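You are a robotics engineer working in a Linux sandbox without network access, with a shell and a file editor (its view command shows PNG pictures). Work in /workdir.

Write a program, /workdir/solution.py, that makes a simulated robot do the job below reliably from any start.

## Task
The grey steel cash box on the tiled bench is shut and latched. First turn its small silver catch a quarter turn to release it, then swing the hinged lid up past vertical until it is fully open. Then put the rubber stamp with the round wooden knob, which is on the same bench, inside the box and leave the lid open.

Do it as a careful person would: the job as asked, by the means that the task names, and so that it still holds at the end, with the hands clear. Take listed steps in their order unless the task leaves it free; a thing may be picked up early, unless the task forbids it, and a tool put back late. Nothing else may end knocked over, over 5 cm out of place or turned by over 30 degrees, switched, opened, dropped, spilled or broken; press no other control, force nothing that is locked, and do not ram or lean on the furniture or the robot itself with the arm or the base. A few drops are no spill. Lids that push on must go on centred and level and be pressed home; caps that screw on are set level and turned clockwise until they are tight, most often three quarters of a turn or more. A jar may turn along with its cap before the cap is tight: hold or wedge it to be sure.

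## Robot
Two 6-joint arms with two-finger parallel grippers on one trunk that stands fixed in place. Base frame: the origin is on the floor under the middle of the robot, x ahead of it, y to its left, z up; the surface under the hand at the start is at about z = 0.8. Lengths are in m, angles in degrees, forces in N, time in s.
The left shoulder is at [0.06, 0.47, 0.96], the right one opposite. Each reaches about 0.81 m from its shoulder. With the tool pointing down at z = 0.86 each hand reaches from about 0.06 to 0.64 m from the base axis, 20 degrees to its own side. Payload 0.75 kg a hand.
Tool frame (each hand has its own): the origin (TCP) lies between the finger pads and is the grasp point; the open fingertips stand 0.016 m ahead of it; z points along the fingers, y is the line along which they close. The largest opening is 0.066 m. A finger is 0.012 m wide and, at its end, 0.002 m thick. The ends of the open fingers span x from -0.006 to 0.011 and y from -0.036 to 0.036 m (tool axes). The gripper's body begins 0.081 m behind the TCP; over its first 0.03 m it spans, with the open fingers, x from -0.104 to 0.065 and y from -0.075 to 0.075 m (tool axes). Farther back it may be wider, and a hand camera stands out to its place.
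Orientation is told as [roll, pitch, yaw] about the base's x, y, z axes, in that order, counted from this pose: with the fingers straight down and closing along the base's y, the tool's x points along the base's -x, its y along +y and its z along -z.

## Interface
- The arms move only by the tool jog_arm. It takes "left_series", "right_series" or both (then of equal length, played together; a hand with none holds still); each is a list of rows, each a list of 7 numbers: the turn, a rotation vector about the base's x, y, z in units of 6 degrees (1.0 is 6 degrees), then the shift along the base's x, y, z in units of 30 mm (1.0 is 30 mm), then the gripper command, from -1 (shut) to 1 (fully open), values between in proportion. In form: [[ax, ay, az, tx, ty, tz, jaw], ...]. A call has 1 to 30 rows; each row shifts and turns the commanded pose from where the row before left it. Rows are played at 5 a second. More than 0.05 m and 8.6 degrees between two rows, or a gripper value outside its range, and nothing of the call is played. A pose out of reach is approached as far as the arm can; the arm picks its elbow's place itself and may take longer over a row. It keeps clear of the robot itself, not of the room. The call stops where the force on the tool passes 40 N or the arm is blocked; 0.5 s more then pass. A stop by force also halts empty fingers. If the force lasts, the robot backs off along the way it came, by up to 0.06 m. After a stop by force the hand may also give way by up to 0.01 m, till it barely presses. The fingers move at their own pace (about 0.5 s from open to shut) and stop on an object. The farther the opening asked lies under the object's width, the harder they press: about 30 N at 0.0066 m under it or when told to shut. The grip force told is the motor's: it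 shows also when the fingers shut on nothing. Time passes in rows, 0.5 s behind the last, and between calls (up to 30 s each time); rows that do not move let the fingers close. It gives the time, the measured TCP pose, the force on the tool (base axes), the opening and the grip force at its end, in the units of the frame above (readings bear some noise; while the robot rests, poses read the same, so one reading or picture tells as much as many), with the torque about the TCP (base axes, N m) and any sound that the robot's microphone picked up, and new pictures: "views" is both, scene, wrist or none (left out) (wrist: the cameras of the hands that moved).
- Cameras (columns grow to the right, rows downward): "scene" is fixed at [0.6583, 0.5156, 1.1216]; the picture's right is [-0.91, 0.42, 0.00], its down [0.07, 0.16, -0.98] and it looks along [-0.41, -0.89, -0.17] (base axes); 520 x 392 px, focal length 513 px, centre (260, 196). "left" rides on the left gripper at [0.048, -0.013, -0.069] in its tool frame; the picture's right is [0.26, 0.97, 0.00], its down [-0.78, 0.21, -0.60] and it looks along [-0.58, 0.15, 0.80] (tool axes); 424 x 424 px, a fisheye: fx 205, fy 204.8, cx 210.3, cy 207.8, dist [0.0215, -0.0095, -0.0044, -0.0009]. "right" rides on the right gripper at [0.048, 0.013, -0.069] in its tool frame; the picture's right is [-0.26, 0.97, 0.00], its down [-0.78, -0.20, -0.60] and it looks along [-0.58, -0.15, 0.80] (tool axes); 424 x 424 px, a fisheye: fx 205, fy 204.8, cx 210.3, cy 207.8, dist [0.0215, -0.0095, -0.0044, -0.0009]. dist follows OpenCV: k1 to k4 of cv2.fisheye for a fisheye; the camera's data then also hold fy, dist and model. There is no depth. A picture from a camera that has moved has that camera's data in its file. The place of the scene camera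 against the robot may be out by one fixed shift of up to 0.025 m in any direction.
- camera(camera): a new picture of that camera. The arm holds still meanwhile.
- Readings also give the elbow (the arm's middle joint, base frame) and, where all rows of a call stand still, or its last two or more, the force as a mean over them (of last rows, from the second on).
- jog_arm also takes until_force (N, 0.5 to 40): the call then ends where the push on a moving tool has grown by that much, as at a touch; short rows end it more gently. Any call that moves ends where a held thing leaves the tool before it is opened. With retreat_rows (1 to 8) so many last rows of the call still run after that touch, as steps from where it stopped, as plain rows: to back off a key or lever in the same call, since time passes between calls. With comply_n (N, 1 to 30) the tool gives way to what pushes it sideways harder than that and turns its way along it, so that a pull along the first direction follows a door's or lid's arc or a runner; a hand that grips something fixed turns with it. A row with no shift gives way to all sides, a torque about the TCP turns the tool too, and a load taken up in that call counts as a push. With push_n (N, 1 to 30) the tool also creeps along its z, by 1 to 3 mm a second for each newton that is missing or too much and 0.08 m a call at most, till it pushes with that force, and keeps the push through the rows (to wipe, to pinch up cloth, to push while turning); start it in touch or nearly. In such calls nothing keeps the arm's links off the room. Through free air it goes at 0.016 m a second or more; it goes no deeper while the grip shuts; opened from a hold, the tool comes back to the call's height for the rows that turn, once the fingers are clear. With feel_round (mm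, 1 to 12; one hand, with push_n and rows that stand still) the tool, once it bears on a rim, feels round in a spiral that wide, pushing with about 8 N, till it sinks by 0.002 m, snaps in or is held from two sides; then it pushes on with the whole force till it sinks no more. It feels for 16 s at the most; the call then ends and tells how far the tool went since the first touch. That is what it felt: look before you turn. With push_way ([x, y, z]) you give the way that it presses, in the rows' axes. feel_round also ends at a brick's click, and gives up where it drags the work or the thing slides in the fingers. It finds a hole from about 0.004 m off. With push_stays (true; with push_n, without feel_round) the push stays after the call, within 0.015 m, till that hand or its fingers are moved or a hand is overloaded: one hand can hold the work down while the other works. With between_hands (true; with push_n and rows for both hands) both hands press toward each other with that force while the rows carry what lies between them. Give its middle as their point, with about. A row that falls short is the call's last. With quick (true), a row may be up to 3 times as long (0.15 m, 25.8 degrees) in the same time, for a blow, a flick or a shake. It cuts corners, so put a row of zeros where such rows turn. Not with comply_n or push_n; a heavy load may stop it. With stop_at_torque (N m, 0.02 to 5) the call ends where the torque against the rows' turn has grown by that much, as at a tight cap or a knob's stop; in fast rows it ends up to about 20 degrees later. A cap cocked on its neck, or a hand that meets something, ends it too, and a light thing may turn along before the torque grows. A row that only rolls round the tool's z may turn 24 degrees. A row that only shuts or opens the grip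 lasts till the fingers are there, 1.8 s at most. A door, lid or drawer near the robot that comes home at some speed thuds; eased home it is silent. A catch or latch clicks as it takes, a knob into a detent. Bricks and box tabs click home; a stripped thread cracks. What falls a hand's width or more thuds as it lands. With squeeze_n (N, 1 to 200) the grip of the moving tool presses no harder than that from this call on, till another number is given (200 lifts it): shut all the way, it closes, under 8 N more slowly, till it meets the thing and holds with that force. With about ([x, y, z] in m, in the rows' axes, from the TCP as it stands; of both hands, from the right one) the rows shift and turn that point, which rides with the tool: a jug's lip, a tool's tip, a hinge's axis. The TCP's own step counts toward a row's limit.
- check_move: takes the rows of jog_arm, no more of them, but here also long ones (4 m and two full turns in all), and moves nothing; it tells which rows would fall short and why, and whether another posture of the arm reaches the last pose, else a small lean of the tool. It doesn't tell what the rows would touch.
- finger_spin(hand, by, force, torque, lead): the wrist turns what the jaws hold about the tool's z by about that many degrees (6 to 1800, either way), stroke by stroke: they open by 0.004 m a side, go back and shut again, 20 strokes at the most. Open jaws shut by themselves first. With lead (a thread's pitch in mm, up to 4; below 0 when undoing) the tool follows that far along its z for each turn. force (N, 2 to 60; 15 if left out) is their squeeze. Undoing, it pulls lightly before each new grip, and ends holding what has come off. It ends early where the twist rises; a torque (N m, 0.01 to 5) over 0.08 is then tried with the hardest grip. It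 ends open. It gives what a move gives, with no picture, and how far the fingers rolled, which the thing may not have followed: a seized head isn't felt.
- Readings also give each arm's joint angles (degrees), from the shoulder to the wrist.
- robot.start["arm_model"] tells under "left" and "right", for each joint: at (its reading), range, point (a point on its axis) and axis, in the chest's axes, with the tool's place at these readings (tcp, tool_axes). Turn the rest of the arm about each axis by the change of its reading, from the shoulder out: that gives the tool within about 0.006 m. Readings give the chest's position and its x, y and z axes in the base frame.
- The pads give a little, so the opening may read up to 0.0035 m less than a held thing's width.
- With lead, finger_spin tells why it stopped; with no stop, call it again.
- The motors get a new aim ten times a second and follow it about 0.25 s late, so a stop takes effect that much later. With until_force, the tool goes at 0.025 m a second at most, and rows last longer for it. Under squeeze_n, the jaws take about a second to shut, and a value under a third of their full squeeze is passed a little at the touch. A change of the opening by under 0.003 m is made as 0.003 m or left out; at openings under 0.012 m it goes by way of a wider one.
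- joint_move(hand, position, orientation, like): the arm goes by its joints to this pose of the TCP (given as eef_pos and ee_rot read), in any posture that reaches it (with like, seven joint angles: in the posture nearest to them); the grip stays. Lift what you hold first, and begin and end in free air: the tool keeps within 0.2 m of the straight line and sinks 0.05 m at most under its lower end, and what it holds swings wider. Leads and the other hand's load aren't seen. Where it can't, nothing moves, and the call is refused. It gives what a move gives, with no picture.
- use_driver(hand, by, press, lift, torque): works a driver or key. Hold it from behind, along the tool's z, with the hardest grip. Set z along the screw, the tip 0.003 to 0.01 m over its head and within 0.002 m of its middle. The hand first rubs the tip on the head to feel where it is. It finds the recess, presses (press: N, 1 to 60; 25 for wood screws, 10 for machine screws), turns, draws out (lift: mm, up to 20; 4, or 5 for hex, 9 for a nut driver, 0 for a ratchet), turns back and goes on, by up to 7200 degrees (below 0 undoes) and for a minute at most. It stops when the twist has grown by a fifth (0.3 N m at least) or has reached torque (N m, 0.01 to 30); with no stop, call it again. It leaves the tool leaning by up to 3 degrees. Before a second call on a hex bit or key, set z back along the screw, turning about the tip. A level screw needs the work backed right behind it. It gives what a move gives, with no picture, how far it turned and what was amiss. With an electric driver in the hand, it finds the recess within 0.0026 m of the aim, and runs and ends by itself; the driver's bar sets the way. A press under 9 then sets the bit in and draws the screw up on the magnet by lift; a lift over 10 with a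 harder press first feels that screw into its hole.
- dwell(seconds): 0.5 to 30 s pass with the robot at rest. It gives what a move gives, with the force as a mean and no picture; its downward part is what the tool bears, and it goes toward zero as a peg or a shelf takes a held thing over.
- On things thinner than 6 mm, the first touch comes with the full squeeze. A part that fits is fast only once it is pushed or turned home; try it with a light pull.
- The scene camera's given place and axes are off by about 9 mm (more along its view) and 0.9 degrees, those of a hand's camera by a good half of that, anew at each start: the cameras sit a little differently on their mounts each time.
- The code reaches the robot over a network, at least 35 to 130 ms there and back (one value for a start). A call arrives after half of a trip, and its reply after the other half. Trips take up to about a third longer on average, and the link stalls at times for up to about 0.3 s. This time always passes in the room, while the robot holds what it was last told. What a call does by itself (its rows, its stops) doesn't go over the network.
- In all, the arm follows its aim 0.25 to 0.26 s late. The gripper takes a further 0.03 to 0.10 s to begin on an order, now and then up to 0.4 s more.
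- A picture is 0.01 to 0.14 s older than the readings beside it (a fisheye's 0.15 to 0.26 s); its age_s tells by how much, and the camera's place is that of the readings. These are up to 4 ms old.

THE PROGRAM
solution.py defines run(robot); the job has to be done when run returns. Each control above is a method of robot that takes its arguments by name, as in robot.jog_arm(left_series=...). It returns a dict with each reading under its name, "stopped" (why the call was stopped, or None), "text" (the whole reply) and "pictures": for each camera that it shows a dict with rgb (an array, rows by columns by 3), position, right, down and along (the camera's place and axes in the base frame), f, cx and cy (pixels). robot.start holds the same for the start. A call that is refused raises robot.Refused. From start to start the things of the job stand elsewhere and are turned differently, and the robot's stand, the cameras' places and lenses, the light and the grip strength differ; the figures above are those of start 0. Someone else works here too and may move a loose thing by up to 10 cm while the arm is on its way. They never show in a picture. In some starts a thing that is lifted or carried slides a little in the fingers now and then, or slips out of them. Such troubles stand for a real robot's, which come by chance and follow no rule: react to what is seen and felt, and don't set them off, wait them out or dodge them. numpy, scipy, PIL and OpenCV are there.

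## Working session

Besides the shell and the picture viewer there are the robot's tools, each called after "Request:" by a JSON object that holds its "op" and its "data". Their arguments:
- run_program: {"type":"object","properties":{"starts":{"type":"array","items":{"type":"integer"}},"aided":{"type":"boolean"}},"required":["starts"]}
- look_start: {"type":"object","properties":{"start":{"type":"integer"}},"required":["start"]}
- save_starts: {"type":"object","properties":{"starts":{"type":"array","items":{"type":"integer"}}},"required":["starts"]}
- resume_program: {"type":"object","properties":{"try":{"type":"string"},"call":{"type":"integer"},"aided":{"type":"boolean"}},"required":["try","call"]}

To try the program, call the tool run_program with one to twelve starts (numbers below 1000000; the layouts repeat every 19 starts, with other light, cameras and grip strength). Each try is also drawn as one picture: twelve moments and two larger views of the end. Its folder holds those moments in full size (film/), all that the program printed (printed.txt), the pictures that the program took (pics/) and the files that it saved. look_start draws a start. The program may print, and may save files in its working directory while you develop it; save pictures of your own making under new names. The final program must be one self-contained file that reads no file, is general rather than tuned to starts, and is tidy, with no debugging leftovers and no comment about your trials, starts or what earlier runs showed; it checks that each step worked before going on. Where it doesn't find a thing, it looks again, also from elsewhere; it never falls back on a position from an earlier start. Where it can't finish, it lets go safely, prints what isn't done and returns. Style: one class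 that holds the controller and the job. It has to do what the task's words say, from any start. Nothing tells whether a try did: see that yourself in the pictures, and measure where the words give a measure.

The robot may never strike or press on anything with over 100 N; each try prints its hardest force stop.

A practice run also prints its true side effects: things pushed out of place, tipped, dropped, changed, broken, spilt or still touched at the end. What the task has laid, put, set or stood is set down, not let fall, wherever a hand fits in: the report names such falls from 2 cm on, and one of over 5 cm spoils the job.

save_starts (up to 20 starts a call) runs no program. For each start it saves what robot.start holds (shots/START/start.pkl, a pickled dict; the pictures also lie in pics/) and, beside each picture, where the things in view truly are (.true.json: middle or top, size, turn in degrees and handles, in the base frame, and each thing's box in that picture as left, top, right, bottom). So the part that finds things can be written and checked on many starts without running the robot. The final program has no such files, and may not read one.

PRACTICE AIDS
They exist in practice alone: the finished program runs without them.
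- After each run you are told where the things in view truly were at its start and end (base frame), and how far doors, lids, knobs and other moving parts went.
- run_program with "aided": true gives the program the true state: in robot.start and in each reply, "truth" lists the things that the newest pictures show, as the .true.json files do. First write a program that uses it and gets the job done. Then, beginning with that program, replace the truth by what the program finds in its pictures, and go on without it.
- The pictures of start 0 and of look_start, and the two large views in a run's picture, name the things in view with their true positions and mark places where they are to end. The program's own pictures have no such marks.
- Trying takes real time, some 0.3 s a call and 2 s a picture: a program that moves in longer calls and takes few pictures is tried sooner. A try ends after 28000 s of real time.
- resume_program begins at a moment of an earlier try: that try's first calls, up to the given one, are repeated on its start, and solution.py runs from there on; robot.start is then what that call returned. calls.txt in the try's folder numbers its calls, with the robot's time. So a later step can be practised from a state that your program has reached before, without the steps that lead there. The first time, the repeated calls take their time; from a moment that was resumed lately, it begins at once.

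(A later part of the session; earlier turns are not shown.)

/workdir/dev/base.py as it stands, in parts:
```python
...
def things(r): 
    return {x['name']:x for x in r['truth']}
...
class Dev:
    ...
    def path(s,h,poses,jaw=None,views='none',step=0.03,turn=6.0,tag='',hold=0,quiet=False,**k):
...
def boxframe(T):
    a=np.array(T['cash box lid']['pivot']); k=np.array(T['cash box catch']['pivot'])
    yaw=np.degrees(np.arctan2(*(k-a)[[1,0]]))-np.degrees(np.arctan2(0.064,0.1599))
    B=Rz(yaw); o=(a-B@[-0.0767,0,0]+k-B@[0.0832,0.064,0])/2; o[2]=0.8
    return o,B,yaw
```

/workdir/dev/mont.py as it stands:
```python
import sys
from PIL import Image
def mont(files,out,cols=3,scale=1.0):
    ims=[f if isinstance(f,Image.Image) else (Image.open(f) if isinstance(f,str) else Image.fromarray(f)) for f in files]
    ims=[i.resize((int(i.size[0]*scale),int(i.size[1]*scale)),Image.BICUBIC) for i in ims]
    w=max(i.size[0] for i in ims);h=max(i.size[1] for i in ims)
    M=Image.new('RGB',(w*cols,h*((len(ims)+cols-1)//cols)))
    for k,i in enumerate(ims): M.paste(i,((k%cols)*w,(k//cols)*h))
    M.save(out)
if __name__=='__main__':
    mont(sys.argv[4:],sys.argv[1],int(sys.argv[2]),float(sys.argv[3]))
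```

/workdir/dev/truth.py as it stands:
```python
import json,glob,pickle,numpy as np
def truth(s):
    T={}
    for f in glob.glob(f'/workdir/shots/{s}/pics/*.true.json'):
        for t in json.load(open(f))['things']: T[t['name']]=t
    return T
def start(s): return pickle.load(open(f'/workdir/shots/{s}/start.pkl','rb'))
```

```bash
cd /workdir; cat > /tmp/a.py <<'E'
import sys; sys.path.insert(0,'dev')
from tv import *
for s in (3,5):
    L=pickle.load(open(f'runs/004_start{s}/log.pkl','rb'))
    for r in L:
        T=things(r) if 'truth' in r else {}
        print(s,r['time_s'],r.get('tag'),r.get('hand'),r.get('left_eef_pos'),r.get('right_eef_pos'),[(T[n]['centre'],T[n].get('yaw')) for n in ('cash box','cash box catch','rubber stamp') if n in T])
for s in range(19):
    T=truth(s); o,B,yaw=boxframe(T); print(s,o[:2].round(3),round(yaw%360),T['rubber stamp']['centre'],T['rubber stamp']['yaw'],T['ink pad']['centre'] if 'ink pad' in T else None, [k for k in T if k not in('cash box','cash box catch','cash box lid','rubber stamp','ink pad')])
r=start(0); print(r.keys()); print(r['pictures']['left'].keys())
E
python /tmp/a.py | cut -c1-250
```

```text
3 0.0 None None [0.3156, 0.1608, 1.0538] [0.2757, -0.0893, 1.053] [([0.523, 0.068, 0.834], -177.0), ([0.456, 0.0, 0.873], None), ([0.385, -0.108, 0.839], -39.0)]
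3 2.6 park right [0.3156, 0.1609, 1.0538] [0.2831, -0.3574, 1.1032] [([0.523, 0.068, 0.834], -177.0), ([0.456, 0.0, 0.873], None), ([0.385, -0.108, 0.839], -39.0)]
3 5.1 survey left [0.3297, 0.138, 1.0534] [0.2827, -0.3588, 1.1031] [([0.523, 0.068, 0.834], -177.0), ([0.456, 0.0, 0.873], None), ([0.385, -0.108, 0.839], -39.0)]
3 6.7 box left [0.462, 0.1242, 1.0139] [0.2825, -0.3589, 1.103] [([0.523, 0.068, 0.834], -177.0), ([0.456, 0.0, 0.873], None), ([0.385, -0.108, 0.839], -39.0)]
3 12.1 catch left [0.4276, 0.0278, 0.9629] [0.282, -0.3593, 1.1028] [([0.523, 0.068, 0.834], -177.0), ([0.456, 0.0, 0.873], None), ([0.385, -0.108, 0.839], -39.0)]
3 13.2 catch left [0.4363, 0.0171, 0.9197] [0.2819, -0.3594, 1.1028] [([0.523, 0.068, 0.834], -177.0), ([0.456, 0.0, 0.873], None), ([0.385, -0.108, 0.839], -39.0)]
3 15.6 catch left [0.4365, 0.0133, 0.9183] [0.2817, -0.3595, 1.1028] [([0.523, 0.068, 0.834], -177.0), ([0.456, 0.0, 0.873], None), ([0.385, -0.108, 0.839], -39.0)]
3 17.9 catch left [0.437, 0.0129, 0.916] [0.2815, -0.3596, 1.1029] [([0.523, 0.068, 0.834], -177.0), ([0.456, 0.0, 0.873], None), ([0.385, -0.108, 0.839], -39.0)]
3 18.7 step[0.003, 0, 0] left [0.4385, 0.0149, 0.9158] [0.2815, -0.3596, 1.1029] [([0.523, 0.068, 0.834], -177.0), ([0.456, 0.0, 0.873], None), ([0.385, -0.108, 0.839], -39.0)]
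3 19.6 step[0.003, 0, 0] left [0.442, 0.0145, 0.92] [0.2816, -0.3598, 1.103] [([0.523, 0.068, 0.834], -177.0), ([0.456, 0.0, 0.873], None), ([0.385, -0.108, 0.839], -39.0)]
3 20.3 step[-0.003, 0, 0] left [0.4423, 0.0142, 0.9197] [0.2816, -0.3598, 1.103] [([0.523, 0.068, 0.834], -177.0), ([0.456, 0.0, 0.873], None), ([0.385, -0.108, 0.839], -39.0)]
3 21.1 step[-0.003, 0, 0] left [0.4391, 0.0156, 0.913] [0.2815, -0.3598, 1.103] [([0.523, 0.068, 0.834], -177.0), ([0.456, 0.0, 0.873], None), ([0.385, -0.108, 0.839], -39.0)]
3 21.8 step[0, 0, 0.003] left [0.438, 0.0159, 0.9118] [0.2815, -0.3598, 1.1031] [([0.523, 0.068, 0.834], -177.0), ([0.456, 0.0, 0.873], None), ([0.385, -0.108, 0.839], -39.0)]
3 22.7 step[0, 0, 0.003] left [0.437, 0.0163, 0.9125] [0.2814, -0.3599, 1.1031] [([0.523, 0.068, 0.834], -177.0), ([0.456, 0.0, 0.873], None), ([0.385, -0.108, 0.839], -39.0)]
3 23.4 step[0, 0, -0.003] left [0.4376, 0.0156, 0.9138] [0.2814, -0.3599, 1.1031] [([0.523, 0.068, 0.834], -177.0), ([0.456, 0.0, 0.873], None), ([0.385, -0.108, 0.839], -39.0)]
3 24.2 step[0, 0, -0.003] left [0.4381, 0.0148, 0.9128] [0.2814, -0.3599, 1.1032] [([0.523, 0.068, 0.834], -177.0), ([0.456, 0.0, 0.873], None), ([0.385, -0.108, 0.839], -39.0)]
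3 25.5 up left [0.4374, 0.0152, 0.9453] [0.2813, -0.3599, 1.1032] [([0.523, 0.068, 0.834], -177.0), ([0.456, 0.0, 0.873], None), ([0.385, -0.108, 0.839], -39.0)]
3 28.7 park left [0.2842, 0.3269, 1.0991] [0.2811, -0.36, 1.1034] [([0.523, 0.068, 0.834], -177.0), ([0.456, 0.0, 0.873], None), ([0.385, -0.108, 0.839], -39.0)]
3 31.8 stamp right [0.2837, 0.3282, 1.0989] [0.3464, -0.1544, 1.0177] [([0.523, 0.068, 0.834], -177.0), ([0.456, 0.0, 0.873], None), ([0.385, -0.108, 0.839], -39.0)]
3 33.3 stamp right [0.2835, 0.3284, 1.0988] [0.3582, -0.1375, 0.9172] [([0.523, 0.068, 0.834], -177.0), ([0.456, 0.0, 0.873], None), ([0.385, -0.108, 0.839], -39.0)]
5 0.0 None None [0.3468, 0.2346, 1.0544] [0.2839, -0.0589, 1.0529] [([0.47, 0.112, 0.834], -94.0), ([0.528, 0.037, 0.873], None), ([0.414, -0.281, 0.839], -58.0)]
5 2.8 park right [0.3468, 0.2346, 1.0542] [0.2823, -0.3583, 1.1034] [([0.47, 0.112, 0.834], -94.0), ([0.528, 0.037, 0.873], None), ([0.414, -0.281, 0.839], -58.0)]
5 5.3 survey left [0.3327, 0.1403, 1.0509] [0.2819, -0.3595, 1.1033] [([0.47, 0.112, 0.834], -94.0), ([0.528, 0.037, 0.873], None), ([0.414, -0.281, 0.839], -58.0)]
5 6.9 box left [0.4057, 0.1687, 1.0228] [0.2817, -0.3597, 1.1032] [([0.47, 0.112, 0.834], -94.0), ([0.528, 0.037, 0.873], None), ([0.414, -0.281, 0.839], -58.0)]
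5 9.6 catch left [0.495, 0.0627, 0.9565] [0.2814, -0.36, 1.1032] [([0.47, 0.112, 0.834], -94.0), ([0.528, 0.037, 0.873], None), ([0.414, -0.281, 0.839], -58.0)]
5 10.8 catch left [0.5094, 0.0481, 0.9147] [0.281, -0.36, 1.1032] [([0.413, 0.106, 0.834], -94.0), ([0.472, 0.032, 0.873], None), ([0.414, -0.281, 0.839], -58.0)]
5 13.1 catch left [0.5112, 0.0468, 0.914] [0.2808, -0.3602, 1.1032] [([0.376, 0.102, 0.834], -93.0), ([0.436, 0.029, 0.873], None), ([0.414, -0.281, 0.839], -58.0)]
5 15.5 catch left [0.5115, 0.0464, 0.9117] [0.2806, -0.3603, 1.1033] [([0.376, 0.102, 0.834], -93.0), ([0.436, 0.029, 0.873], None), ([0.414, -0.281, 0.839], -58.0)]
5 16.2 step[0.003, 0, 0] left [0.5116, 0.046, 0.9124] [0.2806, -0.3604, 1.1033] [([0.376, 0.102, 0.834], -93.0), ([0.436, 0.029, 0.873], None), ([0.414, -0.281, 0.839], -58.0)]
5 17.0 step[0.003, 0, 0] left [0.5144, 0.0453, 0.9169] [0.2805, -0.3604, 1.1033] [([0.376, 0.102, 0.834], -93.0), ([0.436, 0.029, 0.873], None), ([0.414, -0.281, 0.839], -58.0)]
5 17.7 step[-0.003, 0, 0] left [0.5147, 0.0452, 0.9171] [0.2805, -0.3604, 1.1033] [([0.376, 0.102, 0.834], -93.0), ([0.436, 0.029, 0.873], None), ([0.414, -0.281, 0.839], -58.0)]
5 18.5 step[-0.003, 0, 0] left [0.5121, 0.0457, 0.9131] [0.2803, -0.3604, 1.1035] [([0.376, 0.102, 0.834], -93.0), ([0.436, 0.029, 0.873], None), ([0.414, -0.281, 0.839], -58.0)]
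5 19.2 step[0, 0, 0.003] left [0.512, 0.0457, 0.9129] [0.2803, -0.3604, 1.1035] [([0.376, 0.102, 0.834], -93.0), ([0.436, 0.029, 0.873], None), ([0.414, -0.281, 0.839], -58.0)]
5 19.9 step[0, 0, 0.003] left [0.5113, 0.0462, 0.9123] [0.2803, -0.3604, 1.1035] [([0.376, 0.102, 0.834], -93.0), ([0.436, 0.029, 0.873], None), ([0.414, -0.281, 0.839], -58.0)]
5 20.7 step[0, 0, -0.003] left [0.5113, 0.0463, 0.9123] [0.2802, -0.3605, 1.1035] [([0.376, 0.102, 0.834], -93.0), ([0.436, 0.029, 0.873], None), ([0.414, -0.281, 0.839], -58.0)]
5 21.4 step[0, 0, -0.003] left [0.5117, 0.0458, 0.9118] [0.2802, -0.3605, 1.1036] [([0.376, 0.102, 0.834], -93.0), ([0.436, 0.029, 0.873], None), ([0.414, -0.281, 0.839], -58.0)]
5 22.8 up left [0.51, 0.0453, 0.9393] [0.2801, -0.3606, 1.1036] [([0.376, 0.102, 0.834], -93.0), ([0.436, 0.029, 0.873], None), ([0.414, -0.281, 0.839], -58.0)]
5 26.1 park left [0.2818, 0.3246, 1.1014] [0.28, -0.3607, 1.1038] [([0.376, 0.102, 0.834], -93.0), ([0.436, 0.029, 0.873], None), ([0.414, -0.281, 0.839], -58.0)]
5 28.7 stamp right [0.2811, 0.3258, 1.1009] [0.364, -0.3078, 1.0232] [([0.376, 0.102, 0.834], -93.0), ([0.436, 0.029, 0.873], None), ([0.414, -0.281, 0.839], -58.0)]
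5 30.0 stamp right [0.2809, 0.3259, 1.1009] [0.378, -0.3004, 0.9201] [([0.376, 0.102, 0.834], -93.0), ([0.436, 0.029, 0.873], None), ([0.414, -0.281, 0.839], -58.0)]
0 [0.48  0.006] 162 [0.407, -0.314, 0.839] 43.0 [0.46, 0.25, 0.808] []
1 [ 0.374 -0.058] 89 [0.298, -0.258, 0.839] 90.0 [0.41, 0.3, 0.808] []
2 [0.47  0.031] 218 [0.419, -0.227, 0.839] -154.0 [0.46, 0.3, 0.808] []
3 [0.528 0.068] 183 [0.385, -0.108, 0.839] -39.0 [0.41, 0.3, 0.808] []
4 [0.434 0.082] 258 [0.405, -0.255, 0.839] -166.0 [0.46, 0.35, 0.808] []
5 [0.47  0.118] 266 [0.414, -0.281, 0.839] -58.0 [0.41, 0.3, 0.808] []
6 [0.519 0.111] 173 [0.463, -0.145, 0.839] -103.0 [0.41, 0.35, 0.808] []
7 [ 0.37  -0.076] 248 [0.426, -0.316, 0.839] 135.0 [0.41, 0.25, 0.808] []
8 [0.341 0.021] 256 [0.445, -0.375, 0.839] 70.0 [0.41, 0.25, 0.808] []
9 [0.528 0.06 ] 177 [0.384, -0.242, 0.839] -81.0 [0.46, 0.25, 0.808] []
10 [0.459 0.035] 100 [0.344, -0.166, 0.839] 144.0 [0.41, 0.35, 0.808] []
11 [0.501 0.045] 219 [0.475, -0.382, 0.839] -152.0 [0.46, 0.25, 0.808] []
12 [ 0.399 -0.025] 173 [0.408, -0.318, 0.839] 140.0 [0.46, 0.3, 0.808] []
13 [0.416 0.018] 250 [0.589, -0.242, 0.839] -1.0 [0.46, 0.3, 0.808] []
14 [0.456 0.066] 94 [0.364, -0.126, 0.839] 25.0 [0.41, 0.3, 0.808] []
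15 [ 0.359 -0.074] 114 [0.33, -0.235, 0.839] 5.0 [0.41, 0.25, 0.808] []
16 [0.422 0.099] 220 [0.48, -0.122, 0.839] 50.0 [0.46, 0.3, 0.808] []
17 [0.545 0.066] 155 [0.494, -0.233, 0.839] -26.0 [0.46, 0.35, 0.808] []
18 [0.506 0.089] 190 [0.312, -0.251, 0.839] -13.0 [0.41, 0.3, 0.808] []
dict_keys(['stopped', 'text', 'time_s', 'left_eef_pos', 'left_ee_rot', 'left_contact_force', 'left_ft_torque', 'left_finger_gap', 'left_grip_force', 'left_joint angles', 'left_elbow', 'right_eef_pos', 'right_ee_rot', 'right_contact_force', 'right_ft_
dict_keys(['position', 'right', 'down', 'along', 'f', 'cx', 'cy', 'fy', 'dist', 'model', 'age_s', 'rgb'])
```

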